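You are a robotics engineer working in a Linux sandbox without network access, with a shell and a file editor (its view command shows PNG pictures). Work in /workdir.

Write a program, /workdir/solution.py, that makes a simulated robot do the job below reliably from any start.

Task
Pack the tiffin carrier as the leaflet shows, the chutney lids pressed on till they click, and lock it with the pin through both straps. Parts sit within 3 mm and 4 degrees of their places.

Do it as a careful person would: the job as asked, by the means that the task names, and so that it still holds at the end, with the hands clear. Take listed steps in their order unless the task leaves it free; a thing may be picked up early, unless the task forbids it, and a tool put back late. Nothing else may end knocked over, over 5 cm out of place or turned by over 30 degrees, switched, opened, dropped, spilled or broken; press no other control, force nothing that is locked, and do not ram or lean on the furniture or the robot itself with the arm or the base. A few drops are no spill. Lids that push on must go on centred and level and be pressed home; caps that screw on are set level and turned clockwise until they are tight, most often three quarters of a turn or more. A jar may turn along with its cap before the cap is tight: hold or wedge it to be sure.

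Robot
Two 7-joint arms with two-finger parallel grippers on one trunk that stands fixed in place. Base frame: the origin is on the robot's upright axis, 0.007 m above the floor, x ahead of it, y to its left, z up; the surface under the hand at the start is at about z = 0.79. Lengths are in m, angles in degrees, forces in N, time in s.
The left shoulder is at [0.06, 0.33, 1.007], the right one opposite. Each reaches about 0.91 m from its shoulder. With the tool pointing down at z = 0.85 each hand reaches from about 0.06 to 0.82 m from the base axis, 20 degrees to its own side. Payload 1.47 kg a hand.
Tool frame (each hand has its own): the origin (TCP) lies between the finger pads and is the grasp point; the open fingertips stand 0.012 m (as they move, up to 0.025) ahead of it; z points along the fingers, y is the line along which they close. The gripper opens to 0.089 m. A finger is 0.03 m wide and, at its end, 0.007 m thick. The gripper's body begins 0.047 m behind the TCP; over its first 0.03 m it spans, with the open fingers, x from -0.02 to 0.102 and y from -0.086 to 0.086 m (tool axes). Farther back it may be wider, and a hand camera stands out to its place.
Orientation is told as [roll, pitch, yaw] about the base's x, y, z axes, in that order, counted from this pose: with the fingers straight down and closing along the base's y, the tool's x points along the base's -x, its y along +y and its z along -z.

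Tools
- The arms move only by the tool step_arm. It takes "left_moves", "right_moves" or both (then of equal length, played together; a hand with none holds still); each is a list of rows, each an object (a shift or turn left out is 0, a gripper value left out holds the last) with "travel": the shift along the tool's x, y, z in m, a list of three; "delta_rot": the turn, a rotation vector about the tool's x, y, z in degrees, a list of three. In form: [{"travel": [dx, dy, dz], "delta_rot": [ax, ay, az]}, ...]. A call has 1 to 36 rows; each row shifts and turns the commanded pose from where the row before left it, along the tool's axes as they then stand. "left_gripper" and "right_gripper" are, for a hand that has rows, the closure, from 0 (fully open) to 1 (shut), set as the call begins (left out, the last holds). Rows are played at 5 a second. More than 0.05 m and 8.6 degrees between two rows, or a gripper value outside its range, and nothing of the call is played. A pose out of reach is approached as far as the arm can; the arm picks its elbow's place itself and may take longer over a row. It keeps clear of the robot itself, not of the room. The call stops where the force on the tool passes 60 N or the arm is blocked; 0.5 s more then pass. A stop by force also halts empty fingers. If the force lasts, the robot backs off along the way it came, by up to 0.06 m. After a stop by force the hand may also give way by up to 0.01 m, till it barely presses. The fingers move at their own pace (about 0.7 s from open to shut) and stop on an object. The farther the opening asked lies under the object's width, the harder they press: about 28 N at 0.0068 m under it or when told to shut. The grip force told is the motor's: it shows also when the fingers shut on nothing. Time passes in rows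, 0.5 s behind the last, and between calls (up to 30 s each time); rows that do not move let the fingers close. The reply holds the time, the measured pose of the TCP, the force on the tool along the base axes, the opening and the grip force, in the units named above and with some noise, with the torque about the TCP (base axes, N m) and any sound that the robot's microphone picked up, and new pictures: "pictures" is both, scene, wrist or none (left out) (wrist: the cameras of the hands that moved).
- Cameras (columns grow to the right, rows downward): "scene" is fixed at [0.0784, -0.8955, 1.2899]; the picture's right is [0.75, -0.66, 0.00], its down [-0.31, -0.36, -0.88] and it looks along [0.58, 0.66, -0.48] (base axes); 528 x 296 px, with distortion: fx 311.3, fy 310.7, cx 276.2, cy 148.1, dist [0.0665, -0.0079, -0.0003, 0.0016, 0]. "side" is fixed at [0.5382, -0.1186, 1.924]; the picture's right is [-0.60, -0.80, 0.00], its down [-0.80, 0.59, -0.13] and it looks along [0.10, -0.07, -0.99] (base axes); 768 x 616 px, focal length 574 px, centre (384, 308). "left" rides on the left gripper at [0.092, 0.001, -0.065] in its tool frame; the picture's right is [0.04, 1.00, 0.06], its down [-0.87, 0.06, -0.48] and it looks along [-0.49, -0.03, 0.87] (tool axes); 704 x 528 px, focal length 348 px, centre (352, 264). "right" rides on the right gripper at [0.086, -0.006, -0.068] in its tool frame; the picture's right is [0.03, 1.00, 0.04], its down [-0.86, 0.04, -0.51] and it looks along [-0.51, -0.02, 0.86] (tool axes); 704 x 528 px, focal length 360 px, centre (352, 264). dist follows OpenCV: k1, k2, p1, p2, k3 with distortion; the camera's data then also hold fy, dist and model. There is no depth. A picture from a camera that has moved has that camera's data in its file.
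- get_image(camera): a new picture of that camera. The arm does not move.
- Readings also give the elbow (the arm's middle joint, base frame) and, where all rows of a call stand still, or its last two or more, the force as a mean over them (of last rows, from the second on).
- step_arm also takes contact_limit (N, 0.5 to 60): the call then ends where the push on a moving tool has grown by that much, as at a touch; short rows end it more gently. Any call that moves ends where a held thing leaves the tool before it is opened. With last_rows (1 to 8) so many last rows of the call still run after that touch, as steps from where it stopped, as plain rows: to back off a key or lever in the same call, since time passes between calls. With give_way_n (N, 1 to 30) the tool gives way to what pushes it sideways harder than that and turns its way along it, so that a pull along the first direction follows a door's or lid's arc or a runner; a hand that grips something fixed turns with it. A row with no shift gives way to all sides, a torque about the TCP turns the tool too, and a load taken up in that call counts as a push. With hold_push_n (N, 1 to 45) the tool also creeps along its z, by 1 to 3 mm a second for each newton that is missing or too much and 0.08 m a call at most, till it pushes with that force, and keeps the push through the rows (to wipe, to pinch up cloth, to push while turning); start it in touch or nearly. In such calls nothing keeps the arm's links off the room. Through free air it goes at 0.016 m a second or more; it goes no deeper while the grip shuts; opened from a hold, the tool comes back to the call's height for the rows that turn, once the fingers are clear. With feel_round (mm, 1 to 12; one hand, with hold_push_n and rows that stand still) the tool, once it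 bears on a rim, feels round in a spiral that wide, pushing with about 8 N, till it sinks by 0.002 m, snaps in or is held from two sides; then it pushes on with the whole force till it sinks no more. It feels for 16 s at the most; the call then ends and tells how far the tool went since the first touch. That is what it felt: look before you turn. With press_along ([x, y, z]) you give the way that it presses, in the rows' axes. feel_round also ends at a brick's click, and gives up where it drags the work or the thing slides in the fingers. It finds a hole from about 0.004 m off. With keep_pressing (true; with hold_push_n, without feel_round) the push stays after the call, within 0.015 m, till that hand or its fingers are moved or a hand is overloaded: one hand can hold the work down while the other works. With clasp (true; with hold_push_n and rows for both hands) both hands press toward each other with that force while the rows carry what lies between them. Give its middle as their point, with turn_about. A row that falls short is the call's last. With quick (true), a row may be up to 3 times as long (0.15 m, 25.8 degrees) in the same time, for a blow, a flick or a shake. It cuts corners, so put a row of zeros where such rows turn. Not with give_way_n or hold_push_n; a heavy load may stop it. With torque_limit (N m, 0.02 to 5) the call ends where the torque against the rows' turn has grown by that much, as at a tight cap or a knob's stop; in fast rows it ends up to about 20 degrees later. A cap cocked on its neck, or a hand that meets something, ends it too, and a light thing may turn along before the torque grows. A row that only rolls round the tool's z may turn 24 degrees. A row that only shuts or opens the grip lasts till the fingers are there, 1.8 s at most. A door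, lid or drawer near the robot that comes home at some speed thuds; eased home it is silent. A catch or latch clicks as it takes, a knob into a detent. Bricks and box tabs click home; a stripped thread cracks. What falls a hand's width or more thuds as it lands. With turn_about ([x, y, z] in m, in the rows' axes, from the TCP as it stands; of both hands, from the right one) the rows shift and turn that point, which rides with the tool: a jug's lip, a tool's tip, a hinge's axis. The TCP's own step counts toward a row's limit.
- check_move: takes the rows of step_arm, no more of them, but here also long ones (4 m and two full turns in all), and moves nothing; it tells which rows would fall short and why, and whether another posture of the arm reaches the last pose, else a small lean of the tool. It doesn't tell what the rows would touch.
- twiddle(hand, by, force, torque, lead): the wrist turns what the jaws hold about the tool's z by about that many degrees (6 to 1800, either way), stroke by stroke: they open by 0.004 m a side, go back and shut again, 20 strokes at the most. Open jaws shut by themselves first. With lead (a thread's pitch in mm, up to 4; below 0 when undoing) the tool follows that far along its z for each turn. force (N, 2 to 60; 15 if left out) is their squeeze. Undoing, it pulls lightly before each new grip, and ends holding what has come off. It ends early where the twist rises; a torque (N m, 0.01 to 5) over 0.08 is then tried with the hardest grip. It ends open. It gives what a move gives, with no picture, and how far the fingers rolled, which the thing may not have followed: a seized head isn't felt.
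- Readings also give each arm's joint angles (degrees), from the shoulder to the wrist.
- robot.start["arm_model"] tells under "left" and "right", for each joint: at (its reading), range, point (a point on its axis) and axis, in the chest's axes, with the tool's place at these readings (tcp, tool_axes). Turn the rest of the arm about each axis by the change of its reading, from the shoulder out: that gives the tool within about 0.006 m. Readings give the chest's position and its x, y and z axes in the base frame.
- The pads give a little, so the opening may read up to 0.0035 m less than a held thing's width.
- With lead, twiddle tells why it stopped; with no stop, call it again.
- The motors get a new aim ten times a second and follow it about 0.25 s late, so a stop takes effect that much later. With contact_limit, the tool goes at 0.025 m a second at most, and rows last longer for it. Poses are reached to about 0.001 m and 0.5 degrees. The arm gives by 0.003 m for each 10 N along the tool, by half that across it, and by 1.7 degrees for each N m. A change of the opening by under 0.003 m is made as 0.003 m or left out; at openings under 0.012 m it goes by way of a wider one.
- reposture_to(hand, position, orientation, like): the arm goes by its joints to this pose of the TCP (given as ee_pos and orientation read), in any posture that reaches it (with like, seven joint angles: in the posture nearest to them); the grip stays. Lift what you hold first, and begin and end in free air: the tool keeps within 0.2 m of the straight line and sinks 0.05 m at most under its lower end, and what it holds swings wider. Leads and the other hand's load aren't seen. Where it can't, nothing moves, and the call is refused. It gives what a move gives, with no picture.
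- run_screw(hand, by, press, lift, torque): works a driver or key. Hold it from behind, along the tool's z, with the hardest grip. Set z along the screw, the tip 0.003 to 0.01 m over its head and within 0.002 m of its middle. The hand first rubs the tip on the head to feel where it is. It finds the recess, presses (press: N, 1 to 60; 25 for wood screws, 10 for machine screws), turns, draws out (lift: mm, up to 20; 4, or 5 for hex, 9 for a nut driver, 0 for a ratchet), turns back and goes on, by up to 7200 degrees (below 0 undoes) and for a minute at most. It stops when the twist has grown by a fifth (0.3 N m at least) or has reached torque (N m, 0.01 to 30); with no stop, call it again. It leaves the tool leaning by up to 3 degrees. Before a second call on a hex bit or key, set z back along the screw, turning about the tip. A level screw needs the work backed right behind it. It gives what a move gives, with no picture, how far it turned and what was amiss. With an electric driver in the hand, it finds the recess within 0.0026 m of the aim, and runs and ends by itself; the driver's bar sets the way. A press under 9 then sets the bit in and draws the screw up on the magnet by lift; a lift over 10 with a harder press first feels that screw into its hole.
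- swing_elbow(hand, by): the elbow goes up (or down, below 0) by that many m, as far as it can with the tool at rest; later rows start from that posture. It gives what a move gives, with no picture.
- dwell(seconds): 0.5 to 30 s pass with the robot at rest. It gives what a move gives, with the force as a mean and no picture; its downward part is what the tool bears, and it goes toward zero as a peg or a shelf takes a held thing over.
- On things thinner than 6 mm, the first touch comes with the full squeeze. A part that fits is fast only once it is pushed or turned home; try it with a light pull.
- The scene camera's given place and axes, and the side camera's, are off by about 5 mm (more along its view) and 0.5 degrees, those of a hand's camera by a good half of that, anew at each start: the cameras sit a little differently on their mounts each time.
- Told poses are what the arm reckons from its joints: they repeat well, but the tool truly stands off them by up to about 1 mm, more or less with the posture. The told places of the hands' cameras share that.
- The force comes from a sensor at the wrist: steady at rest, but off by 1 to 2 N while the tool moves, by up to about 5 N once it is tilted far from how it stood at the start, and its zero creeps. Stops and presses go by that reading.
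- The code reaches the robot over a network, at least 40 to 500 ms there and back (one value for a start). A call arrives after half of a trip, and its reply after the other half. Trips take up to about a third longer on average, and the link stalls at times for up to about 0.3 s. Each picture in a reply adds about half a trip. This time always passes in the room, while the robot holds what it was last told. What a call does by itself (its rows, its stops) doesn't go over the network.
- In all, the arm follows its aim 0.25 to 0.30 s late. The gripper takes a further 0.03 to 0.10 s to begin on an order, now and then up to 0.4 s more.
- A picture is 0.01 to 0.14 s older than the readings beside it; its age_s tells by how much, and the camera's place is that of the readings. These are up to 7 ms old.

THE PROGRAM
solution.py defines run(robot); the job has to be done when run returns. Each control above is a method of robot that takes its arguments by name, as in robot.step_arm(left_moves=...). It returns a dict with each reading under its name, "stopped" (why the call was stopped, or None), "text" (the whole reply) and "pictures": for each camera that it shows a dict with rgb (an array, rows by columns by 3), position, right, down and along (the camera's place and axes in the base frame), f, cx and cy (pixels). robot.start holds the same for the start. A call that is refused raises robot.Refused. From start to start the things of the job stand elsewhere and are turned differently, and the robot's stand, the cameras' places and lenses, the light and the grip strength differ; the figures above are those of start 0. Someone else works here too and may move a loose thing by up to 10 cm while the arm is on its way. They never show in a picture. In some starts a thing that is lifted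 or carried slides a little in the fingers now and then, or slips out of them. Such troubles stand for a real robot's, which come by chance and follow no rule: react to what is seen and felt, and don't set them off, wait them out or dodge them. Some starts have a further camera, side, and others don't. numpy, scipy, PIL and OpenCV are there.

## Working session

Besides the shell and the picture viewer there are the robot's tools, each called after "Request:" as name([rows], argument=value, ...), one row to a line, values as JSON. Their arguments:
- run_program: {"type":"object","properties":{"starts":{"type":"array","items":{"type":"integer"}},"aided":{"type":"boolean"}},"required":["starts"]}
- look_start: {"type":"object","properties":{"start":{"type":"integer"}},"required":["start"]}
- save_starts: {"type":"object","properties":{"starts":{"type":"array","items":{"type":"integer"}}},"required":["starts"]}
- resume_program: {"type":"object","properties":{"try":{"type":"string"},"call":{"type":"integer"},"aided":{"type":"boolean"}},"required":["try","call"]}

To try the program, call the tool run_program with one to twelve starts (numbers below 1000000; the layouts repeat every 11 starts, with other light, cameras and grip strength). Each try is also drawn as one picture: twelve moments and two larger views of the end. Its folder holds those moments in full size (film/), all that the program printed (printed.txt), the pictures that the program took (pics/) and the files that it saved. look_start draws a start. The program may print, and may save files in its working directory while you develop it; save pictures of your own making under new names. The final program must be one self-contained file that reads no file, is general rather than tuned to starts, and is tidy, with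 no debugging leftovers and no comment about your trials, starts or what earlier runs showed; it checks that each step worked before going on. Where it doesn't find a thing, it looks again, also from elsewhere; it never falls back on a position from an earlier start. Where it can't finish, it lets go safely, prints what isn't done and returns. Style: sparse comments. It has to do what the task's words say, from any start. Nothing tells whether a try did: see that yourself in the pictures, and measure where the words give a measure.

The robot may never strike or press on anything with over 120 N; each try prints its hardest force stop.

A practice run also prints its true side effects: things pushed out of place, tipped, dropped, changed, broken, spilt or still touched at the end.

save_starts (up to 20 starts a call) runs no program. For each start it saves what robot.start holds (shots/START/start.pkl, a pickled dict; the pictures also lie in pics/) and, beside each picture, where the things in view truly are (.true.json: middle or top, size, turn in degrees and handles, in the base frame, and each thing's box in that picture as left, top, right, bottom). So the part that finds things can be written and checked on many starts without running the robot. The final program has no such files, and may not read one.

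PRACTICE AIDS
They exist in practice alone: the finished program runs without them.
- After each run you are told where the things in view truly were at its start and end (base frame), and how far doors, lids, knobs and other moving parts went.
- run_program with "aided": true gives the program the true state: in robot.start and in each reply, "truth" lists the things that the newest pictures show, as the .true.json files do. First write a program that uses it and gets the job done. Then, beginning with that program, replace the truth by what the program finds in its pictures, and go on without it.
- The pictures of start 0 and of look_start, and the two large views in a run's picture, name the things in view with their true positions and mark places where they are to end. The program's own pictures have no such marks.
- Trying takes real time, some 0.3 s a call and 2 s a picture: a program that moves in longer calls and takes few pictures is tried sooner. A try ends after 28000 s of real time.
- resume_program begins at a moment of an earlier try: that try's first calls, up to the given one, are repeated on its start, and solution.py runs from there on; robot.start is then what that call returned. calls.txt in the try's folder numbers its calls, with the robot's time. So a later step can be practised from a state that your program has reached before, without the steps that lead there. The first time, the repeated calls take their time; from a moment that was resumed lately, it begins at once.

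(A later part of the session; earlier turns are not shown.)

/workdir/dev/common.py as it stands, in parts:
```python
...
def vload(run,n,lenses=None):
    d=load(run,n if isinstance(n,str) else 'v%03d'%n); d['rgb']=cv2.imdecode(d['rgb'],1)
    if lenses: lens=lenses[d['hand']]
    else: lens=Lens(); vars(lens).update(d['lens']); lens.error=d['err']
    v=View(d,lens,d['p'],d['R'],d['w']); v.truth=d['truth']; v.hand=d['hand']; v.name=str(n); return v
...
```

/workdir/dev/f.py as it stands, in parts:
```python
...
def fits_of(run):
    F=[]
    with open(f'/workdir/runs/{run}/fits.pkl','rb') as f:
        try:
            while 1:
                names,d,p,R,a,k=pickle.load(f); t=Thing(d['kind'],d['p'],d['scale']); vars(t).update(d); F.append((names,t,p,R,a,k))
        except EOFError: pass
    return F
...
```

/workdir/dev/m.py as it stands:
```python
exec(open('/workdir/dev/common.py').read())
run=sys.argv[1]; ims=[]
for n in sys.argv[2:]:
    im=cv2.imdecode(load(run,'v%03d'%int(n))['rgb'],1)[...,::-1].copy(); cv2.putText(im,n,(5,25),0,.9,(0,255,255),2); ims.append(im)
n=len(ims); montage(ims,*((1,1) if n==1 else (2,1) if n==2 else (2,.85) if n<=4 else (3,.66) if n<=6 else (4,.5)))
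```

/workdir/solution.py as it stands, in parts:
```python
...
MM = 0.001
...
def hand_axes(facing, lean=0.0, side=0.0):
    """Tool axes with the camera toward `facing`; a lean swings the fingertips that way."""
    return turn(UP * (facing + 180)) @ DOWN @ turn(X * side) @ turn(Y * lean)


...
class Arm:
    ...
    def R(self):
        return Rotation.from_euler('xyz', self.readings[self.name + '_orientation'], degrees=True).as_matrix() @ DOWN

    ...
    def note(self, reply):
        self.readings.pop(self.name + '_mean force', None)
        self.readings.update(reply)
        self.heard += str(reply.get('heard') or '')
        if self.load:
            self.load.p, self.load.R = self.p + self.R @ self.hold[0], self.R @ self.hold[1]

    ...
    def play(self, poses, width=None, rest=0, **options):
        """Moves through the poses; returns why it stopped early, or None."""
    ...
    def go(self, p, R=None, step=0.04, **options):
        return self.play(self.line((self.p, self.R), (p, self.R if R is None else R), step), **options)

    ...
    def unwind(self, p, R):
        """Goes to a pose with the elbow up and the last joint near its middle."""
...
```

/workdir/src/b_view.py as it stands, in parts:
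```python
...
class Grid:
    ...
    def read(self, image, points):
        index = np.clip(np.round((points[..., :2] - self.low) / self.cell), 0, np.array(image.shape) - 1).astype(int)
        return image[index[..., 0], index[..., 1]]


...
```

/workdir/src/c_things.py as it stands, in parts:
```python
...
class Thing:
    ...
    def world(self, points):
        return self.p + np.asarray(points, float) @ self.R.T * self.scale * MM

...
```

```bash
cd /workdir && cat > dev/l.sh <<'E'
#!/bin/sh
# l.sh RUN from to : log lines between call numbers
awk -v a=$2 -v b=$3 '{ if (match($0,/\[[0-9]+\]/)) n=substr($0,RSTART+1,RLENGTH-2)+0; if (n>=a && n<=b) print }' /workdir/runs/$1/log.txt | sed 's/  */ /g; s/\[ /[/g; s/ \]/]/g; s/stopped in row [0-9]* ([a-z]* hand)://; s/in row [0-9]* ([a-z]* hand)://' | cut -c1-${4:-175}
E
chmod +x dev/l.sh; dev/l.sh 010_start4 41 129 | grep -v "^ \[[0-9]*\] look" | awk 'NR<45 || NR>62'
```

```text
 [41] t113 l n20 [0.5928 -0.0732 0.8703] err [0.1 0.5 0.6] 0.2 F [-0.1 -0.3 -0.1] M [0.03 -0.02 0.] w 23.5/0.1 q7 30 
 fit tin solid 0.78 moved [-0.9 -0.8 0.] [0. 0. 0.] TRUTH d [0.8 -2. -0.2] tilt 0.0/0
 [43] t115 l n6 [0.5928 -0.075 0.8038] err [0. -0.1 -0.9] 0.3 F [0.2 -0.2 -0.] M [0.03 -0.01 0.] w 23.5/0.1 q7 30 
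 [44] t116 l n1 [0.5928 -0.0747 0.8052] err [0. 0.2 0.5] 0.3 F [0.1 -0.1 0.4] M [0.02 0.01 0.] w 23.5/0.0 q7 30 
 [45] t117 l n1 [0.5928 -0.0747 0.8052] err [0. 0.2 0.5] 0.3 F [0. -0.1 0.2] M [0.01 0. 0.] w 23.5/0.0 q7 30 
 [46] t118 l n1 [0.5937 -0.0756 0.8042] err [0.9 -0.7 -0.5] 0.3 F [-0.1 0.1 0.3] M [-0.02 -0.02 0.] w 23.5/0.0 q7 30 
 [47] t120 l n2 [0.5922 -0.0743 0.76] err [-0.6 0.6 0.3] 0.3 F [0.1 0.2 0.3] M [-0.03 0.01 0.01] w 23.5/0.1 q7 29 3 
 [48] t121 l n0 [0.592 -0.0744 0.7599] F [0.1 0.2 0.3] M [-0.03 0.01 0.01] w 0.0/22.9 q7 29 
 [49] t122 l n0 [0.592 -0.0744 0.76] F [0.1 0.2 0.3] M [-0.04 0.01 0.01] w 22.8/0.1 q7 29 
< SNAG pick the fingers missed the tin
< SNAG set_aside the fingers missed the tin
< SNAG bring_frame the fingers missed the tin
> free_hands [49]
 [50] t125 l n4 [0.5921 -0.0751 0.9081] err [0.1 -0.7 -0.5] 0.2 F [0. -0.1 0.2] M [0.02 0. 0.01] w 22.8/0.1 q7 31 
 [51] t131 l n22 [0.3995 0.4592 1.2208] err [-0.5 -0.8 0.8] 0.1 F [-0.3 0.2 0.8] M [0.01 0.02 0.] w 22.8/0.1 q7 23 
 [52] t132 r n1 [0.4011 -0.4605 1.2204] err [0. 0. -0.1] 0.0 F [0.1 -0.2 0.3] M [0.02 0.02 0.01] w 13.9/0.0 q7 -18 
> look_round [52] 1
> sweep [52] 0.0400
 [53] t135 l n10 [0.401 0.56 1.2201] err [1. 0. 0.1] 0.2 F [-0.5 0.3 1.7] M [-0.01 0.13 -0.05] w 13.9/0.0 q7 3 
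 [55] t138 l n10 [0.6199 0.4193 1.1999] err [-0.1 -0.7 -0.1] 0.3 F [-0.1 -0. 1.1] M [0. 0.04 -0.01] w 13.9/0.0 q7 9 
 [57] t141 l n10 [0.5811 0.1012 1.1997] err [1.1 1.2 -0.3] 0.3 F [-0.1 -0.3 1.] M [0.02 0.05 -0.01] w 13.9/0.2 q7 18 
 [59] t144 l n9 [0.4102 0.1995 1.2202] err [0.2 -0.5 0.2] 0.4 F [-1.1 0.6 1.5] M [0.01 0.15 -0.04] w 13.9/0.0 q7 49 
 [61] t147 l n11 [0.3985 0.4597 1.2187] err [-1.5 -0.3 -1.3] 0.3 F [-0. 0. 0.6] M [0.02 0.03 0.] w 13.9/0.1 q7 35 
 [62] t150 r n10 [0.3992 -0.5598 1.2202] err [-0.8 0.2 0.2] 0.2 F [0. -0.3 -0.1] M [0.03 -0.01 0.03] w 13.9/0.0 q7 -54 
 [64] t153 r n10 [0.6205 -0.4197 1.199] err [0.5 0.3 -1.] 0.2 F [0.3 -0.1 0.1] M [0.01 0.03 -0.01] w 13.9/0.1 q7 -11 
 [66] t157 r n12 [0.5797 -0.0999 1.1993] err [-0.3 0.1 -0.7] 0.2 F [0.2 -0. 0.2] M [0.02 0. 0.03] w 13.9/0.0 q7 11 
 [68] t160 r n9 [0.4097 -0.1996 1.2202] err [-0.3 0.4 0.2] 0.1 F [-0.4 -0.6 0.1] M [0.02 0. 0.05] w 13.9/0.0 q7 -7 
< sweep ( )
> bring_frame [69]
> pick [69] frame (right tilt0 ([0.753 -0.1768 0.7086] ))
 [70] t171 r n23 [0.7095 -0.232 0.9013] err [-1.7 -1.3 -0.3] 0.2 F [0.7 -0.1 -0.1] M [0.04 0.06 0.] w 22.8/0.0 q7 59 
 fit frame solid 0.93 moved [0.4 0.1 0.] [0. 0. -0.4] TRUTH d [-0.2 0.3 -0.1] tilt 0.0/0
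 [72] t173 r n5 [0.7108 -0.2295 0.8659] err [0.2 -0.2 -0.7] 0.3 F [0.3 -0. -0.1] M [0.01 0.05 0.] w 22.8/0.1 q7 60 
 [73] t174 r n1 [0.7105 -0.2294 0.8665] err [-0.1 -0.1 -0.1] 0.6 F [0.1 -0.1 0.2] M [0.01 0.03 0.01] w 22.8/0.0 q7 60 
 [74] t175 r n1 [0.7105 -0.2296 0.8677] err [-0.1 -0.3 1.1] 0.2 F [0. 0.1 0.] M [-0.01 0.01 0.01] w 22.8/0.1 q7 60 
 [75] t176 r n1 [0.7107 -0.2293 0.8666] err [0.1 0. -0.] 0.2 F [0.2 -0.1 0.] M [0.03 0.04 0.] w 22.8/0.0 q7 60 
 [76] t178 r n2 [0.7108 -0.2288 0.8211] err [0.2 0.5 -0.5] 0.3 F [0.1 0.1 0.1] M [-0.03 0.02 0.01] w 22.8/0.1 q7 60 3 
 [77] t179 r n0 [0.7107 -0.229 0.8209] F [-0.3 -0.1 0.3] M [0.01 -0.03 -0.02] w 2.7/25.2 q7 60 
 [78] t180 r n1 [0.7109 -0.2286 0.8334] err [0.2 0.4 0.5] 0.4 F [0.1 -0.2 -3.1] M [-0.16 0.16 0.] w 2.7/25.3 q7 60 
< pick right
> put_down [78] right ([0.58 -0.07 0.7086] )
 [79] t184 r n15 [0.5794 -0.1389 0.8501] err [-0.5 -0.7 -0.8] 0.4 F [0.4 -0.1 -3.5] M [-0.2 0.03 0.] w 2.7/25.0 q7 38 
 fit frame any 0.96 moved [-0.3 -0.4 -2.] [-0.2 0.4 -0.3] TRUTH d [0.1 0.2 -1.8] tilt 0.1/1
 fit frame any 0.97 moved [0.1 -0.4 1.] [-0.5 -1.7 -0.8] TRUTH d [-1.8 0.5 -3.9] tilt 2.2/1
 [89] t201 r n0 [0.5566 0.1137 0.7606] F [0.1 0. 0.4] M [-0.14 0.06 -0.03] w 5.1/26.6 q7 2 
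 [90] t202 r n1 [0.5566 0.1136 0.7728] err [0. -0.1 0.2] 0.1 F [0.1 -0.3 -1.2] M [0.09 0.1 0.] w 5.1/26.7 q7 2 
< pick right
 [91] t206 r n15 [0.6659 -0.063 0.9203] err [-0.1 0.4 0.7] 0.4 F [0.2 -0.3 -1.] M [-0.01 0.11 0.01] w 5.1/26.9 q7 -48 
 fit tin solid 0.35 moved [-0. -0.1 -0.9] [-0.3 -0.1 0.1] TRUTH d [-0.2 -0.2 -0.3] tilt 0.6/0
 fit tin solid 0.36 moved [0.2 -0.2 4.] [-0.4 -0.2 0.] TRUTH d [-0.1 -0.3 -0.4] tilt 0.7/0
 fit tin solid 0.18 moved [-0.1 1.7 5.9] [2. 0.5 0.] TRUTH d [-0.1 0.6 -3.6] tilt 1.8/0
 fit frame solid 0.76 moved [0.5 1.1 0.] [0. 0. 1.] TRUTH d [-0. 0.6 -0.1] tilt 0.0/0
 fit frame solid 0.77 moved [0. 0. 0.] [0. 0. -0.] TRUTH d [-0. 0.6 -0.1] tilt 0.0/0
 [93] t208 r n9 [0.5181 -0.0701 0.8934] err [0.1 0.1 -0.8] 0.3 F [-0.1 0. -1.4] M [-0.01 0.06 0.01] w 5.1/26.9 q7 -37 
 fit tin solid 0.46 moved [-0.3 0.1 -0.1] [-0.1 0.3 0.1] TRUTH d [-0.1 0.1 -0.4] tilt 0.2/0
 fit tin solid 0.46 moved [-0.3 0.1 4.8] [-0.1 0.3 0.1] TRUTH d [-0.1 0. -0.4] tilt 0.2/0
 fit tin solid 0.11 moved [-0.6 -2.1 -7.7] [-2.3 -0.2 -0.1] TRUTH d [-0.6 -1.2 -18.] tilt 2.1/0
 [95] t210 r n1 [0.5181 -0.07 0.8944] err [0. 0.3 0.4] 0.5 F [-0.3 0. -1.1] M [0. 0.04 0.01] w 5.1/26.9 q7 -37 
 [96] t210 r n1 [0.5181 -0.0703 0.8932] err [0. -0. -0.8] 0.3 F [0.3 0. -0.9] M [-0.01 0.12 0.01] w 5.1/26.5 q7 -37 
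 [97] t211 r n1 [0.5182 -0.0705 0.894] err [0.1 -0.2 -0.] 0.3 F [-0.1 0. -0.9] M [0. 0.07 0.] w 5.1/26.8 q7 -37 
< fetch (right )
> seat [97] right 
 [98] t212 r n0 [0.5181 -0.0705 0.894] F [-0. -0. -0.9] M [0.02 0.08 0.01] w 5.1/26.9 q7 -37 
 [99] t218 r n4 [0.5181 -0.0702 0.7742] err [0. 0.1 0.2] 0.3 F [-0.2 -0.1 -0.8] M [0.02 0.05 0.] w 5.1/26.7 q7 -30 4 
 [100] t220 r n8 [0.5186 -0.0696 0.7657] err [0.5 0.7 7.4] 0.3 F [0.3 0.1 0.3] M [0.02 0.04 0.01] w 5.1/26.5 q7 -29 4  the force on the tool changed 
< lower 0.0004
> leave [100] right 
 [101] t221 r n0 [0.5194 -0.0703 0.7654] F [-0.1 -0.1 0.3] M [0.02 -0.01 0.01] w 16.7/0.0 q7 -30 
 [102] t222 r n4 [0.5187 -0.0705 0.8106] err [-0.7 -0.2 0.2] 0.0 F [0. -0.2 0.3] M [0.03 0.01 0.02] w 16.7/0.1 q7 -33 
< leave tin
> inspect [102] tin 
 [103] t227 r n18 [0.5337 -0.0832 0.9505] err [-0.5 0.5 -0.3] 0.4 F [0. -0.3 0.2] M [0.05 0.01 0.02] w 16.7/0.1 q7 12 
 fit tin solid 0.87 moved [-0.7 0.7 0.] [0. 0. 0.] TRUTH d [-0.7 -0.2 -0.4] tilt 0.0/0
 fit frame solid 0.97 moved [0.1 -0.4 0.] [0. 0. -0.7] TRUTH d [0.4 0.4 -0.1] tilt 0.0/0
 [105] t230 r n10 [0.6036 0.0321 0.9307] err [-0.7 -0.3 0.1] 0.2 F [0. 0.1 0.2] M [0.02 0.01 0.01] w 16.7/0.1 q7 51 
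 fit tin solid 0.73 moved [-0.2 0. -0.6] [-0.2 0.1 -0.] TRUTH d [-0.8 -0.1 -1.] tilt 0.3/0
< inspect (0.4179 0.2521)
STATE 106 2
===== idli 1
> pack [106] idli [0. 28. 8.4] 55
> fetch [106] (idli idli idli) 0.0600
> pick [106] idli (left tilt7 ([0.7039 0.1812 0.7126] )) 0.0120
 [107] t240 r n21 [0.3994 -0.4598 1.2202] err [-0.6 0.2 0.2] 0.2 F [-0.2 -0.5 0.3] M [0.04 0.01 0.01] w 16.7/0.1 q7 -12 
 [108] t246 l n29 [0.7018 0.1892 0.82] err [-0.9 1. 0.3] 0.3 F [0.5 0.1 0.] M [-0.02 0. 0.01] w 54.1/0.0 q7 -40 
 fit idli on leaf 0.99 moved [0.7 -1.1 0.] [0. 0. 0.] TRUTH d [-0.8 -3.4 0.3] tilt 0.0/0
 [110] t249 l n6 [0.7028 0.1861 0.7707] err [-0.1 -0.5 -0.5] 0.2 F [0.3 0.2 -0.] M [-0.03 0.01 0.01] w 54.1/0.1 q7 -39 
 [111] t250 l n1 [0.7029 0.1861 0.7709] err [-0. -0.5 -0.3] 0.3 F [0.1 0.2 0.1] M [-0.04 0.02 0.01] w 54.1/0.1 q7 -39 
 [112] t251 l n1 [0.7034 0.1865 0.7714] err [0.5 -0.1 0.2] 0.5 F [-0.2 0.2 0.] M [-0.04 -0.03 0.] w 54.1/0.0 q7 -39 
 [113] t252 l n1 [0.7031 0.1869 0.7718] err [0.2 0.3 0.6] 0.6 F [0.1 0.1 0.] M [-0.01 0. 0.01] w 54.1/0.1 q7 -39 
 [114] t253 l n1 [0.7029 0.1873 0.7396] err [-0. 0.7 -0.1] 0.4 F [0. 0. 0.2] M [-0.02 0. 0.] w 54.1/0.1 q7 -38 3 
 [115] t254 l n0 [0.7028 0.1871 0.7395] F [0.1 -0. 0.4] M [-0.02 0.01 0.] w 46.9/5.6 q7 -38 
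 [116] t255 l n1 [0.7019 0.1873 0.751] err [-0.9 0.2 -0.5] 0.1 F [0.1 0.2 -0.3] M [-0.02 0.02 0.01] w 46.9/5.2 q7 -38 
< pick left
 [117] t260 l n23 [0.6083 0.0068 0.9157] err [37.2 71. 0.4] 22.7 F [0. 0.4 -0.3] M [-0.06 -0.02 0.01] w 46.9/5.8 q7 35 
< SNAG fetch the left arm did not get there: out of reach
< SNAG pack the left arm did not get there: out of reach
> free_hands [117]
 [118] t260 r n1 [0.3997 -0.4599 1.22] err [0. -0.1 -0.1] 0.0 F [-0. -0.2 0.2] M [0.03 0.02 0.02] w 16.7/0.1 q7 -12 
> put_down [118] left ([0.7041 0.1796 0.7126] )
 [119] t265 l n19 [0.7026 0.1877 0.7699] err [-0.2 0.6 0.4] 0.4 F [0.1 0.1 -0.3] M [-0.03 0.01 0.01] w 46.9/5.1 q7 -36 
 fit idli any 1.00 moved [-0.4 1.1 -2.6] [-0.5 -0.1 0.] TRUTH d [-0.4 -2.7 -2.8] tilt 0.5/0
 fit idli any 1.00 moved [-0.5 1.4 2.2] [-0.3 -0.1 0.] TRUTH d [-0.5 -2.4 -3.1] tilt 0.3/0
 fit idli any 0.25 moved [-0.3 0.4 0.9] [-0.1 -0. 0.] TRUTH d [-0.3 -3.4 -9.3] tilt 0.1/0
 [121] t267 l n1 [0.7033 0.1853 0.746] err [0.1 -0.5 -0.5] 0.4 F [0. -0.1 0.1] M [0.01 -0.01 0.01] w 46.9/6.4 q7 -36 2.5 
 [122] t268 l n1 [0.7033 0.186 0.7471] err [0.1 0.2 0.6] 0.2 F [0.1 -0.1 -0.3] M [0. 0. 0.] w 46.9/5.9 q7 -37 
 [123] t269 l n1 [0.703 0.1858 0.7457] err [-0.2 0. -0.8] 0.3 F [0.1 0.3 -0.4] M [-0.04 0.01 0.] w 46.9/5.1 q7 -36 
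 [124] t270 l n1 [0.7035 0.186 0.7474] err [0.3 0.2 0.9] 0.4 F [0.2 0.1 -0.3] M [-0.04 0.02 0.01] w 46.9/5.5 q7 -36 
 [125] t271 l n3 [0.7033 0.1857 0.7411] err [0.1 -0.1 -0.5] 0.3 F [-0.1 0.3 -0.2] M [-0.05 -0.01 0.01] w 46.9/5.8 q7 -36 2.5 
< lower -0.0010
 [126] t272 l n0 [0.7033 0.1858 0.741] F [-0.1 0.3 0.1] M [-0.07 -0.02 0.01] w 52.0/0.1 q7 -36 
 [127] t273 l n4 [0.7031 0.1857 0.7862] err [-0.2 -0.1 0.2] 0.0 F [0.1 0. -0.1] M [-0.01 0.01 0.] w 52.0/0.1 q7 -36 
 [128] t275 l n4 [0.7029 0.1856 0.9084] err [-0.2 -0.1 -0.2] 0.1 F [0.2 0.1 -0.1] M [-0.01 0.03 0.01] w 52.0/0.1 q7 -40 
 [129] t281 l n27 [0.4018 0.4612 1.2204] err [1.8 1.2 0.4] 0.3 F [-0.4 0.3 0.8] M [0. 0.01 0.] w 52.0/0.2 q7 44 
```

```bash
cd /workdir && sed -n 115,118p runs/010_start4/calls.txt | cut -c1-600; grep -h "fit \|SNAG\|inspect (\|< lower\|> pick\|=====" runs/010_start6/log.txt | sed 's/  */ /g; s/\[ /[/g; s/ \]/]/g' | cut -c1-130 | awk '!/fit (tin|frame) (solid|any) 0.[0-2]/'
```

```text
115 254.5 s step_arm
116 255.4 s step_arm
117 259.6 s step_arm
118 260.5 s step_arm
> pick [39] tin (left tilt0 ([0.5953 0.001 0.6982] ))
 fit tin solid 0.90 moved [-0.9 0.8 0.] [0. 0. 0.] TRUTH d [0.8 0.3 0.4] tilt 0.0/0
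 fit tin solid 0.31 moved [-0.6 -1.2 0.5] [-1.1 0.3 0.4] TRUTH d [0.9 0.6 0.6] tilt 1.2/0
 fit tin solid 0.30 moved [-0.4 -0.9 4.5] [-0.6 -0.2 0.4] TRUTH d [0.9 0.8 -0.4] tilt 0.8/0
< lower -0.0000
> pick [56] frame (right tilt0 ([0.7548 -0.1903 0.6982] ))
 fit frame solid 0.90 moved [-0.1 -0.1 0.] [0. 0. 0.1] TRUTH d [-0.8 1.6 0.3] tilt 0.0/0
 fit frame any 0.96 moved [-0.3 -0. -0.9] [-0.2 0.3 -0.1] TRUTH d [-1.7 0.7 -0.1] tilt 0.3/0
 fit frame any 0.97 moved [0.1 -0.1 2.4] [-0.2 -2.1 -0.9] TRUTH d [-3.5 0.7 -1.9] tilt 2.2/0
 fit frame any 0.93 moved [-2.3 0.4 2.6] [0.2 0.7 -1.5] TRUTH d [-3.3 0.7 -6.6] tilt 0.6/0
< lower -0.0005
===== the frame
===== the lower tin
> pick [75] tin (right tilt0 ([0.5698 -0.2173 0.6982] )) 0.0120
 fit tin solid 0.88 moved [-0.9 0.2 0.] [0. 0. 0.] TRUTH d [-1.5 0.4 0.4] tilt 0.0/0
 fit frame solid 0.90 moved [0.9 0.1 0.] [0. 0. -0.3] TRUTH d [-0.6 -0.4 0.3] tilt 0.0/0
 fit frame solid 0.90 moved [-0. 0. 0.] [0. 0. 0.] TRUTH d [-0.6 -0.4 0.3] tilt 0.0/0
 fit tin solid 0.77 moved [-0.5 -0.9 1.4] [0.3 0.1 0.6] TRUTH d [-0.9 -0.1 2.3] tilt 0.1/0
 fit tin solid 0.68 moved [-0.4 -0.6 5.] [0.9 -0.5 0.7] TRUTH d [-1. -0.1 0.9] tilt 0.8/0
< lower 0.0013
 fit tin solid 0.88 moved [0.1 0.5 0.] [0. 0. 0.] TRUTH d [-1.1 -0.3 -0.2] tilt 0.0/0
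 fit frame solid 0.99 moved [-0.2 0.1 0.] [0. 0. 0.2] TRUTH d [-1.3 -0.3 0.3] tilt 0.0/0
 fit tin solid 0.88 moved [-0.2 -0. -0.4] [-0.2 0.6 -0.] TRUTH d [-1. -0.3 -0.7] tilt 0.6/0
< inspect (0.2145 0.6281)
===== idli 1
> pick [102] idli (left tilt7 ([0.6117 0.1855 0.7019] )) 0.0120
 fit idli on leaf 1.00 moved [0.7 0.7 0.] [0. 0. 0.] TRUTH d [-0.1 -0.8 0.7] tilt 0.0/0
 fit idli any 0.91 moved [0.5 0.8 0.2] [0. 0.3 0.] TRUTH d [2.4 0.5 0.8] tilt 0.3/0
 fit idli any 0.93 moved [0.1 0.8 4.9] [0. 0.5 0.] TRUTH d [2. 0.5 0.5] tilt 0.4/0
 fit idli any 0.21 moved [-0.7 -0.6 0.5] [0. 0.1 0.] TRUTH d [1.1 -0.9 -9.] tilt 0.3/0
 fit tin solid 0.90 moved [-0.3 0.6 0.] [0. 0. 0.] TRUTH d [1.1 -0.2 -0.2] tilt 0.0/0
 fit frame solid 0.83 moved [-0. -0.4 0.] [0. 0. -0.6] TRUTH d [0.9 -0.6 0.3] tilt 0.0/0
 fit idli any 0.89 moved [-0.8 -0.2 -0.4] [0. 0. -0.] TRUTH d [0.7 0.6 -0.1] tilt 0.2/0
 fit idli any 0.89 moved [-1.2 -0.2 4.3] [0. 0.3 -0.] TRUTH d [0.4 0.6 -0.4] tilt 0.2/0
 fit idli any 0.19 moved [-0.3 -0.9 0.8] [-0. -0. 0.] TRUTH d [1.3 -0.1 -8.9] tilt 0.3/0
< lower -0.0002
 fit tin solid 0.88 moved [-0.7 0.4 0.] [0. 0. 0.] TRUTH d [1.4 -0.3 -0.2] tilt 0.0/0
 fit frame solid 0.92 moved [0.2 0.2 0.] [0. 0. 0.5] TRUTH d [1.4 -0.5 0.3] tilt 0.0/0
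 fit idli any 0.89 moved [-0.3 -0.9 0.] [0. 0. 0.] TRUTH d [1.9 -0.7 0.4] tilt 0.0/0
< inspect (1.2711 0.0000)
===== idli 2
> pick [129] idli (left tilt14 ([0.6923 0.1966 0.7019] )) 0.0120
 fit idli on leaf 0.65 moved [-0.2 -0.3 0.] [0. 0. 0.] TRUTH d [-1.4 -0.2 0.7] tilt 0.0/0
 fit idli any 0.81 moved [0.9 -0. 1.] [0.5 0.5 0.] TRUTH d [2.7 -0.8 1.] tilt 0.6/0
 fit idli any 0.49 moved [0.3 -1.1 0.5] [0.1 0.1 -0.] TRUTH d [2. -1.9 -4.5] tilt 0.1/0
 fit idli any 0.41 moved [-0.3 1.4 1.3] [-0. -0. -0.] TRUTH d [1.4 0.7 -8.7] tilt 0.1/0
 fit tin solid 0.87 moved [-0.8 0.8 0.] [0. 0. 0.] TRUTH d [1.6 0.1 -0.2] tilt 0.0/0
 fit frame solid 0.79 moved [-0.1 0.9 0.] [0. 0. 0.6] TRUTH d [1.5 0.7 0.3] tilt 0.0/0
 fit idli any 0.71 moved [0.1 -0.1 0.6] [0.1 0.1 -0.] TRUTH d [3.2 -2. 2.] tilt 0.3/1
 fit idli any 0.71 moved [-0.4 0.3 5.2] [0.3 0.2 -0.] TRUTH d [2.8 -1.6 1.6] tilt 0.5/1
 fit idli any 0.24 moved [0.4 -0.6 -0.5] [0.2 0.2 -0.] TRUTH d [3.6 -2.5 -9.] tilt 0.4/1
< lower 0.0063
< SNAG pack something is under the idli
< SNAG put_down the idli slipped out of the fingers
===== idli 2
> pick [167] idli (left tilt7 ([0.6422 0.2335 0.7019] )) 0.0120
 fit idli on leaf 0.93 moved [0.6 -0.3 0.] [0. 0. 0.] TRUTH d [-0.8 0.2 0.7] tilt 0.0/0
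 fit idli any 0.93 moved [-0.9 -0.6 -0.1] [0. 0. -0.] TRUTH d [-1.3 -0.1 0.6] tilt 0.2/0
 fit idli any 0.96 moved [-0.6 -1. 4.3] [-0.3 -0.1 0.] TRUTH d [-0.9 -0.4 -0.] tilt 0.5/0
 fit idli any 0.24 moved [0.7 -0.5 1.] [-0. -0. 0.] TRUTH d [0.4 -0. -8.3] tilt 0.2/0
 fit tin solid 0.90 moved [-0.6 -0.1 0.] [0. 0. 0.] TRUTH d [0.3 -0.1 -0.2] tilt 0.0/0
 fit frame solid 0.83 moved [-0.3 -0.8 0.] [0. 0. -0.6] TRUTH d [-0.1 -0.2 0.3] tilt 0.0/0
 fit idli any 0.98 moved [0.1 -0.1 0.3] [-0. -0. 0.] TRUTH d [-1. 0.7 0.7] tilt 0.4/1
 fit idli any 0.98 moved [0.3 -0.5 4.7] [-0.3 -0.2 -0.] TRUTH d [-0.8 0.4 0.2] tilt 0.3/1
 fit idli any 0.37 moved [-1. -0.2 -2.] [-0. -0. 0.] TRUTH d [-2.1 0.6 -11.6] tilt 0.4/1
< lower 0.0151
< SNAG pack something is under the idli
 fit idli any 0.98 moved [-0.4 0. 0.2] [-0. -0. 0.] TRUTH d [-0.9 1.1 0.8] tilt 0.2/0
 fit idli any 0.96 moved [-0.2 -0.4 4.7] [-0.3 -0.1 0.] TRUTH d [-0.8 0.7 0.3] tilt 0.5/0
 fit idli any 0.29 moved [-0.2 -2.4 1.3] [-0. -0. 0.] TRUTH d [-0.7 -1.3 -8.] tilt 0.3/0
< lower 0.0002
```

```bash
cd /workdir && dev/l.sh 010_start6 130 150 | grep -v "fit\|look"; dev/l.sh 010_start6 178 186 | grep -v "fit\|look"; grep "look" runs/010_start6/log.txt | awk '{printf "%s%s ",$1,$3}'; python dev/f.py 010_start6 17 21 26 27 30 31
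```

```text
 [130] t267 l n28 [0.6848 0.1952 0.8103] err [0.1 -0.1 -0.5] 0.4 F [0.3 -0.1 -0.2] M [0.01 0.02 0.02] w 50.8/0.1 q7 -166 
 [132] t269 l n6 [0.6845 0.1937 0.7603] err [0.4 -0.8 -0.2] 0.4 F [0.6 -0.1 -0.2] M [0.03 0.06 0.01] w 50.8/0.1 q7 -162 
 [133] t270 l n1 [0.684 0.1957 0.7603] err [-0.1 1.2 -0.2] 0.3 F [0.5 0.6 -0.4] M [-0.06 0.03 0.01] w 50.8/0.0 q7 -163 
 [134] t271 l n1 [0.6845 0.1943 0.7612] err [0.4 -0.2 0.7] 0.4 F [0.6 0.6 -0.5] M [-0.07 0.05 0.] w 50.8/0.1 q7 -162 
 [135] t272 l n1 [0.6838 0.1945 0.7609] err [-0.3 0. 0.4] 0.4 F [0.4 0.2 -0.2] M [-0.02 0.04 0.02] w 50.8/0.1 q7 -162 
 [136] t273 l n1 [0.6839 0.1944 0.7295] err [-0.2 -0.1 -1.3] 0.3 F [0.2 0.1 0.] M [0. 0.02 0.02] w 50.8/0.0 q7 -161 3 
 [137] t274 l n0 [0.6839 0.1946 0.7305] F [0.1 0.1 -0.1] M [0. 0. 0.02] w 42.1/5.4 q7 -161 
 [138] t275 l n1 [0.6833 0.1946 0.7415] err [-0.6 0. -1.] 0.0 F [0.2 0.1 -0.8] M [0. 0.01 0.01] w 42.1/5.3 q7 -160 
< pick left
 [139] t283 l n32 [0.5547 0.0153 0.9088] err [-0.1 -0.3 0.6] 0.1 F [-0. 0.2 -0.4] M [-0.01 -0.07 0.01] w 42.1/5.7 q7 -27 
 [141] t285 l n8 [0.5831 0.0194 0.7893] err [0.7 0.6 0.2] 0.2 F [0.2 0.2 -0.4] M [-0.04 -0.03 0.01] w 42.1/5.4 q7 -29 
 [143] t286 l n1 [0.5819 0.0184 0.7895] err [-0.3 -0.5 0.9] 0.3 F [0. 0.4 -0.3] M [-0.05 -0.02 0.02] w 42.1/5.7 q7 -29 
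 [144] t287 l n1 [0.5818 0.0187 0.7881] err [-0.4 -0.2 -0.5] 0.6 F [-0.2 0.4 -0.6] M [-0.03 -0.03 0.01] w 42.1/5.6 q7 -29 
 [145] t288 l n1 [0.583 0.0192 0.788] err [0.8 0.3 -0.6] 0.3 F [-0.1 0.5 -0.5] M [-0.06 -0.04 0.01] w 41.2/3.6 q7 -29 
< fetch (left )
 [146] t291 l n2 [0.5818 0.0184 0.7401] err [-0.4 -0.5 2.4] 0.3 F [-0.3 0.2 0.2] M [-0.05 -0.04 0.01] w 41.2/3.6 q7 -29 2.5  the force on the tool changed 
< lower 0.0063
< SNAG pack something is under the idli
> free_hands [146]
 [147] t292 r n1 [0.3988 -0.459 1.2206] err [0. 0.1 0.] 0.0 F [0. 0.1 0.] M [-0.01 0. -0.01] w 16.8/0.1 q7 -21 
> put_down [147] left ([0.6916 0.196 0.7019] )
< SNAG put_down the idli slipped out of the fingers
 [149] t295 l n1 [0.5963 0.046 0.8991] err [-0.4 -0.1 0.9] 0.3 F [-0.1 0.1 0.3] M [0. -0.02 0.] w 40.0/0.0 q7 -47 
 [150] t301 l n25 [0.4013 0.4601 1.2195] err [1.3 0.1 -0.5] 0.4 F [0.5 0.5 -0.3] M [-0.01 0.08 0.03] w 39.6/0.0 q7 22 
> sweep [150] 0.0400
 [178] t360 l n20 [0.5868 -0.0519 0.9301] err [-0.4 -0. -0.] 0.5 F [-0.2 0. -0.3] M [-0.02 -0.05 0.01] w 42.3/6.1 q7 143 
 [180] t363 l n11 [0.5809 0.0188 0.7899] err [-0.4 -0.4 0.2] 0.4 F [0.2 0.6 -0.9] M [-0.09 -0.01 0.01] w 42.3/5.8 q7 132 
 [182] t364 l n1 [0.5814 0.0191 0.7888] err [0.2 -0.1 -0.6] 0.3 F [0. 0.3 -0.2] M [-0.04 -0.02 0.01] w 42.3/5.9 q7 132 
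 [183] t365 l n1 [0.581 0.02 0.7898] err [-0.2 0.8 0.4] 0.3 F [0.1 0.5 -0.1] M [-0.07 -0.01 0.01] w 42.3/5.8 q7 132 
 [184] t366 l n1 [0.5812 0.0191 0.7899] err [-0. -0.1 0.5] 0.7 F [0. 0.1 -0.6] M [-0.01 -0.03 0.] w 42.3/6.4 q7 131 
< fetch (left )
 [185] t369 l n2 [0.5816 0.0199 0.7497] err [0.4 0.7 11.1] 0.4 F [-0.4 0.8 0.4] M [-0.12 -0.06 0.] w 42.3/6.2 q7 131 2.5  the force on the tool changed 
< lower 0.0151
< SNAG pack something is under the idli
> free_hands [185]
 [186] t369 r n1 [0.3999 -0.4599 1.2194] err [0.1 0. 0.] 0.0 F [0.1 0.1 -0.1] M [-0.02 0.01 -0.01] w 14.0/0.0 q7 -11 
> put_down [186] left ([0.6422 0.2342 0.7019] )
>[4] [6]v000 [8]v001 [10]v002 [12]v003 [15]v004 [17]v005 [19]v006 [21]v007 [23]v008 [25]v009 [27]v010 [29]v011 [33]v012 [35]v013 [37]v014 [39]v015 [41]v016 [49]v017 [59]v018 [68]v019 [77]v020 [86]v021 [88]v022 [100]v023 [102]v024 [106]v025 [115]v026 [117]v027 [129]v028 [131]v029 [140]v030 [142]v031 >[150] [152]v032 [154]v033 [156]v034 [158]v035 [161]v036 [163]v037 [165]v038 [167]v039 [170]v040 [179]v041 [181]v042 [188]v043 
```

View /workdir/v/a.png

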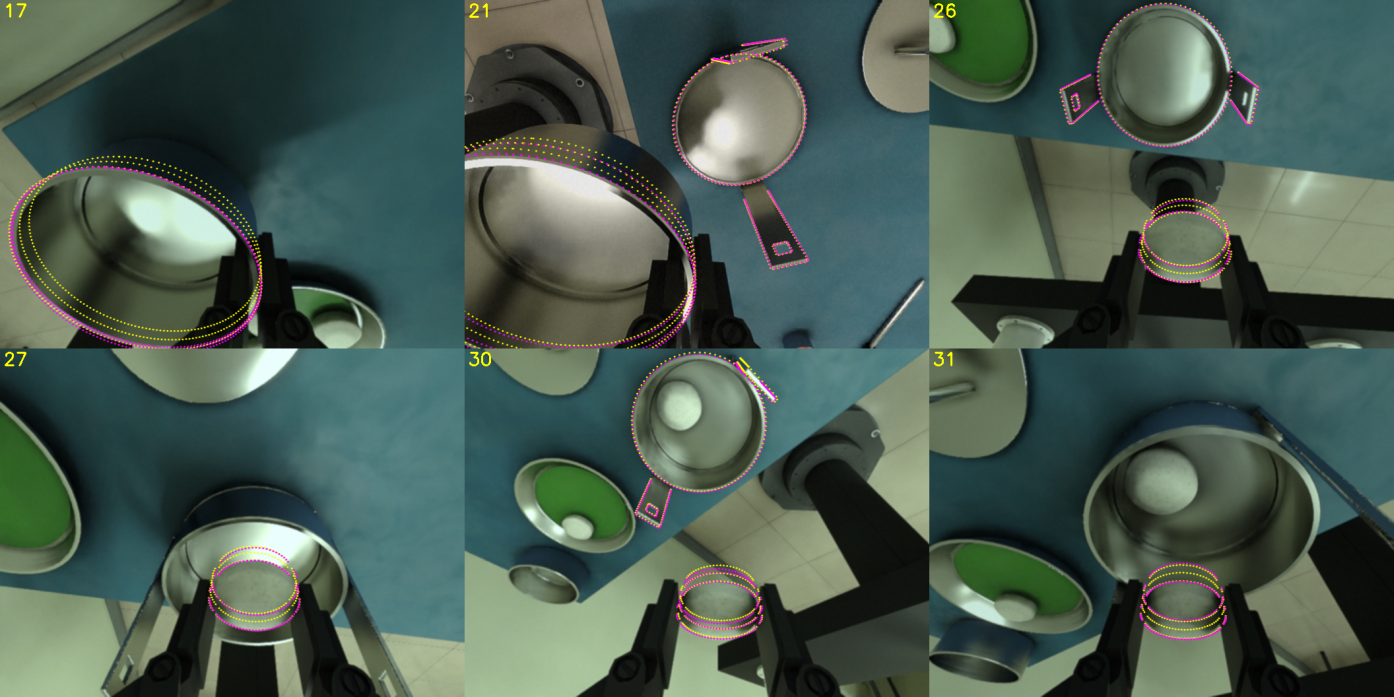

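```bash
cd /workdir && cat > /tmp/t.py <<'E'
__name__='x'
exec(open('/workdir/dev/f.py').read())
F=fits_of('010_start6'); v=vload('010_start6',42); fr=[f[1] for f in F if f[1].kind=='frame'][-1]
p=np.array([0.5816,0.0199,0.7497])
for x in (61,64):
  for y in (-11.5,11.5): print((fr.world([x,y,110.5])-p)@v.R*1e3)
print('cam',(v.eye-v.p)@v.R*1e3,(v.told_eye-v.p)@v.R*1e3, v.axes.T@v.R)
for r in ('010_start6','010_start4','010_start0'):
  for n in (0,4):
    v=vload(r,n); print(r,v.hand,((v.told_eye-v.p)@v.R*1e3).round(1),(v.told_axes[:,2]@v.R).round(2),v.f)
E
python /tmp/t.py; python dev/m.py 010_start6 42; ls runs/010_start6/film | head -30
```

```text
[-60.936  -42.2491 -66.948 ]
[-72.3123 -22.4002 -68.4053]
[-63.504  -43.7451 -67.2769]
[-74.8803 -23.8962 -68.7343]
cam [ 92.7761  -4.2198 -66.0375] [ 92.834   -3.1324 -69.3663] [[-0.0143  0.9971  0.075 ]
 [-0.8967  0.0205 -0.4422]
 [-0.4424 -0.0736  0.8937]]
010_start6 left [ 93.   -3.  -69.5] [-0.44 -0.07  0.89] 338.8
010_start6 right [ 89.1  -4.5 -70.3] [-0.44  0.06  0.9 ] 375.2
010_start4 left [ 90.8  -4.9 -69.1] [-0.46  0.04  0.89] 391.3
010_start4 right [ 84.7   5.5 -68.1] [-0.58  0.02  0.81] 392.7
010_start0 left [ 90.7   1.6 -64.7] [-0.49 -0.03  0.87] 348.5
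010_start0 right [ 85.5  -5.7 -69. ] [-0.51 -0.02  0.86] 359.5
00_0s.png
01_18s.png
02_54s.png
03_84s.png
04_116s.png
05_142s.png
06_167s.png
07_196s.png
08_240s.png
09_283s.png
10_340s.png
11_388s.png
```

View /workdir/runs/010_start6/film.png

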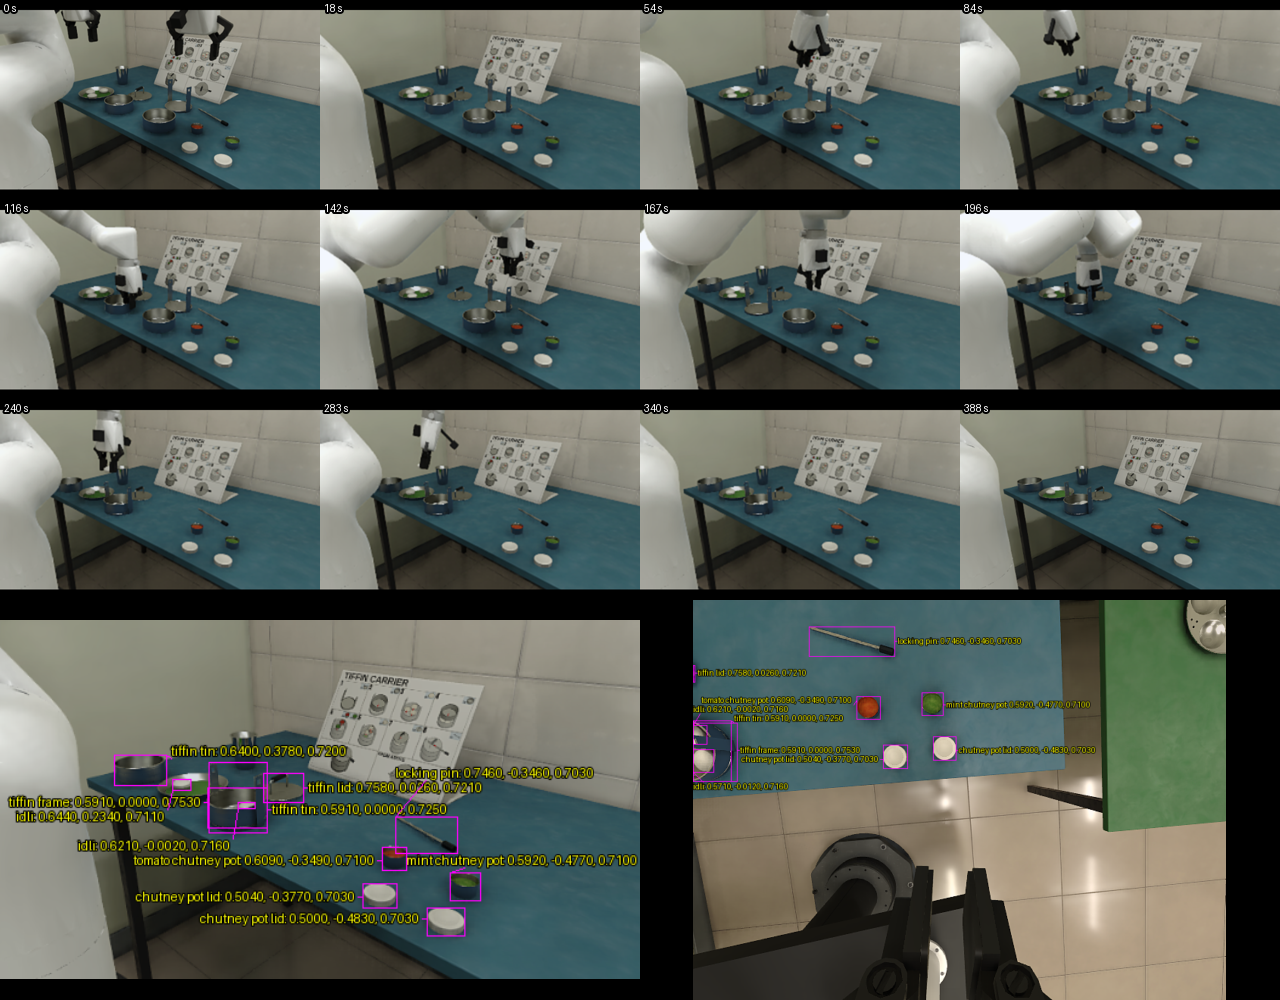

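```bash
cd /workdir && cat src/[a-d]_*.py > solution.py && cat >> solution.py <<'E'

def run(robot):
    np.set_printoptions(precision=1, suppress=True)
    a = Arm(robot, dict(robot.start), 'right')
    a.unwind(np.array([.55, -.2, 1.1]), hand_axes(0, 0)); a.go(np.array([.58, -.15, .95]), rest=5)
    aim = a.p; R = a.R
    def mv(d, n, rest=0, **o):
        nonlocal aim
        aim = aim + np.array(d) * MM
        a.note(robot.step_arm(right_moves=[{'travel': (R.T @ d * MM / n).tolist()}] * n + [{'travel': [0, 0, 0]}] * rest, **o))
        e = [(a.p - aim) / MM]
        for k in (1, 1, 8):
            a.play([], rest=k); e.append((a.p - aim) / MM)
        print(d, n, rest, *e)
    for d, n, rest in (([0, 0, -40], 1, 0), ([0, 0, 40], 1, 1), ([50, 50, 0], 2, 1), ([-50, -50, 0], 2, 3), ([0, 0, -20], 10, 0), ([0, 0, -20], 10, 0), ([1, 0, 0], 1, 0), ([0, 1, 0], 1, 0),
                       ([.5, 0, 0], 1, 0), ([0, -.5, 0], 1, 0), ([-1, 0, 0], 1, 0), ([0, -1, 0], 1, 0), ([0, 0, 2], 1, 0), ([0, 0, -2], 1, 0), ([0, 0, -2], 1, 0), ([0, 0, -2], 1, 0)):
        mv(d, n, rest)
    r = robot.step_arm(right_moves=[{'travel': [0, 0, 0]}], pictures='wrist'); print(list(r), list(r['pictures']))
E
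```

```text
(no output)
```

Request:
run_program(starts=[4], aided=true)

```text
start 4: the program ran to its end; ended at 91 s after 67 calls; force stops 0; side effects: none; picture: runs/011_start4/film.png
truly, at the start (base frame, m): tiffin frame middle [0.753, -0.176, 0.769], turned -128.0 degrees; tiffin tin middle [0.592, -0.011, 0.733], turned 169.0 degrees; tiffin tin middle [0.575, -0.238, 0.733], turned -175.0 degrees; idli middle [0.773, 0.207, 0.723], turned 17.0 degrees; idli middle [0.684, 0.241, 0.723], turned 97.0 degrees; idli middle [0.705, 0.183, 0.723], turned -104.0 degrees; mint chutney pot middle [0.61, -0.404, 0.722], turned 178.0 degrees; tomato chutney pot middle [0.627, -0.473, 0.722], turned 167.0 degrees; tiffin lid middle [0.76, 0.014, 0.734], turned -72.0 degrees; locking pin middle [0.725, -0.43, 0.714], turned -58.0 degrees; chutney pot lid middle [0.477, -0.396, 0.714], turned 169.0 degrees; chutney pot lid middle [0.527, -0.483, 0.714], turned 166.0 degrees; cream cleaner middle [0.485, -0.674, 0.813], turned 62.0 degrees
truly, at the end (base frame, m): tiffin frame middle [0.753, -0.176, 0.769], turned -128.0 degrees; tiffin tin middle [0.592, -0.011, 0.733], turned 169.0 degrees; tiffin tin middle [0.575, -0.238, 0.733], turned -175.0 degrees; idli middle [0.773, 0.207, 0.723], turned 17.0 degrees; idli middle [0.684, 0.241, 0.723], turned 97.0 degrees; idli middle [0.705, 0.183, 0.723], turned -104.0 degrees; mint chutney pot middle [0.61, -0.404, 0.722], turned 178.0 degrees; tomato chutney pot middle [0.627, -0.473, 0.722], turned 167.0 degrees; tiffin lid middle [0.76, 0.014, 0.734], turned -72.0 degrees; locking pin middle [0.725, -0.43, 0.714], turned -58.0 degrees; chutney pot lid middle [0.477, -0.396, 0.714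], turned 169.0 degrees; chutney pot lid middle [0.527, -0.483, 0.714], turned 166.0 degrees; leaflet middle [0.983, -0.24, 0.83], turned -92.0 degrees; steel idli dish middle [0.723, 0.214, 0.719], turned -166.0 degrees
[0, 0, -40] 1 0 [0.3 0.  0.5] [-0.1  0.  -0.2] [-0.1 -0.1 -0.3] [-0.1 -0.1 -0.3]
[0, 0, 40] 1 1 [0.9 0.  0.8] [0.5 0.2 0.2] [0.5 0.2 0.3] [0.5 0.2 0.3]
[50, 50, 0] 2 1 [-0.2 -0.1 -0.7] [-0.1  0.1 -0.1] [-0.1  0.  -0.1] [-0.1  0.  -0.1]
[-50, -50, 0] 2 3 [ 0.3  0.2 -0.3] [ 0.4  0.2 -0.2] [ 0.3  0.2 -0.2] [ 0.3  0.2 -0.2]
[0, 0, -20] 10 0 [ 0.6  0.3 -0.1] [0.7 0.4 0.2] [0.7 0.4 0.1] [0.6 0.4 0.1]
[0, 0, -20] 10 0 [0.4 0.3 0. ] [0.5 0.3 0.3] [0.5 0.3 0.2] [0.5 0.3 0.2]
[1, 0, 0] 1 0 [ 0.  -0.6  0.5] [-0.1 -0.5  0.4] [-0.1 -0.5  0.5] [ 0.  -0.5  0.5]
[0, 1, 0] 1 0 [ 0.2 -0.1  0.5] [ 0.2 -0.3  0.5] [ 0.2 -0.3  0.5] [ 0.2 -0.3  0.5]
[0.5, 0, 0] 1 0 [-0.3 -0.3  0.5] [-0.3 -0.3  0.5] [-0.3 -0.3  0.5] [-0.3 -0.3  0.5]
[0, -0.5, 0] 1 0 [ 0.4 -0.5  0.4] [ 0.4 -0.4  0.3] [ 0.4 -0.4  0.4] [ 0.4 -0.4  0.4]
[-1, 0, 0] 1 0 [-0.1 -0.1  0.4] [ 0.  -0.2  0.5] [ 0.  -0.2  0.5] [ 0.  -0.2  0.5]
[0, -1, 0] 1 0 [ 0.5 -0.1  0.5] [0.5 0.1 0.5] [0.5 0.1 0.5] [0.5 0.1 0.5]
[0, 0, 2] 1 0 [0.4 0.3 0.3] [0.4 0.2 0.2] [0.4 0.2 0.2] [0.4 0.2 0.2]
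[0, 0, -2] 1 0 [0.5 0.  0. ] [0.4 0.  0. ] [0.4 0.  0. ] [0.4 0.  0. ]
[0, 0, -2] 1 0 [ 0.2 -0.1  0. ] [ 0.3 -0.1  0.3] [ 0.3 -0.1  0.2] [ 0.3 -0.1  0.2]
[0, 0, -2] 1 0 [0.2 0.2 0. ] [0.3 0.2 0.3] [0.3 0.2 0.2] [0.3 0.2 0.2]
['stopped', 'text', 't', 'left_ee_pos', 'left_orientation', 'left_wrist_force', 'left_mean force', 'left_moment', 'left_gripper_width', 'left_grasp_force', 'left_joint angles', 'left_elbow', 'right_ee_pos', 'right_orientation', 'right_wrist_force', 'right_mean force', 'right_moment', 'right_gripper_width', 'right_grasp_force', 'right_joint angles', 'right_elbow', "right joints allow a turn about the tool's z of", 'chest position', 'chest axes', 'truth', 'pictures'] ['right']
```

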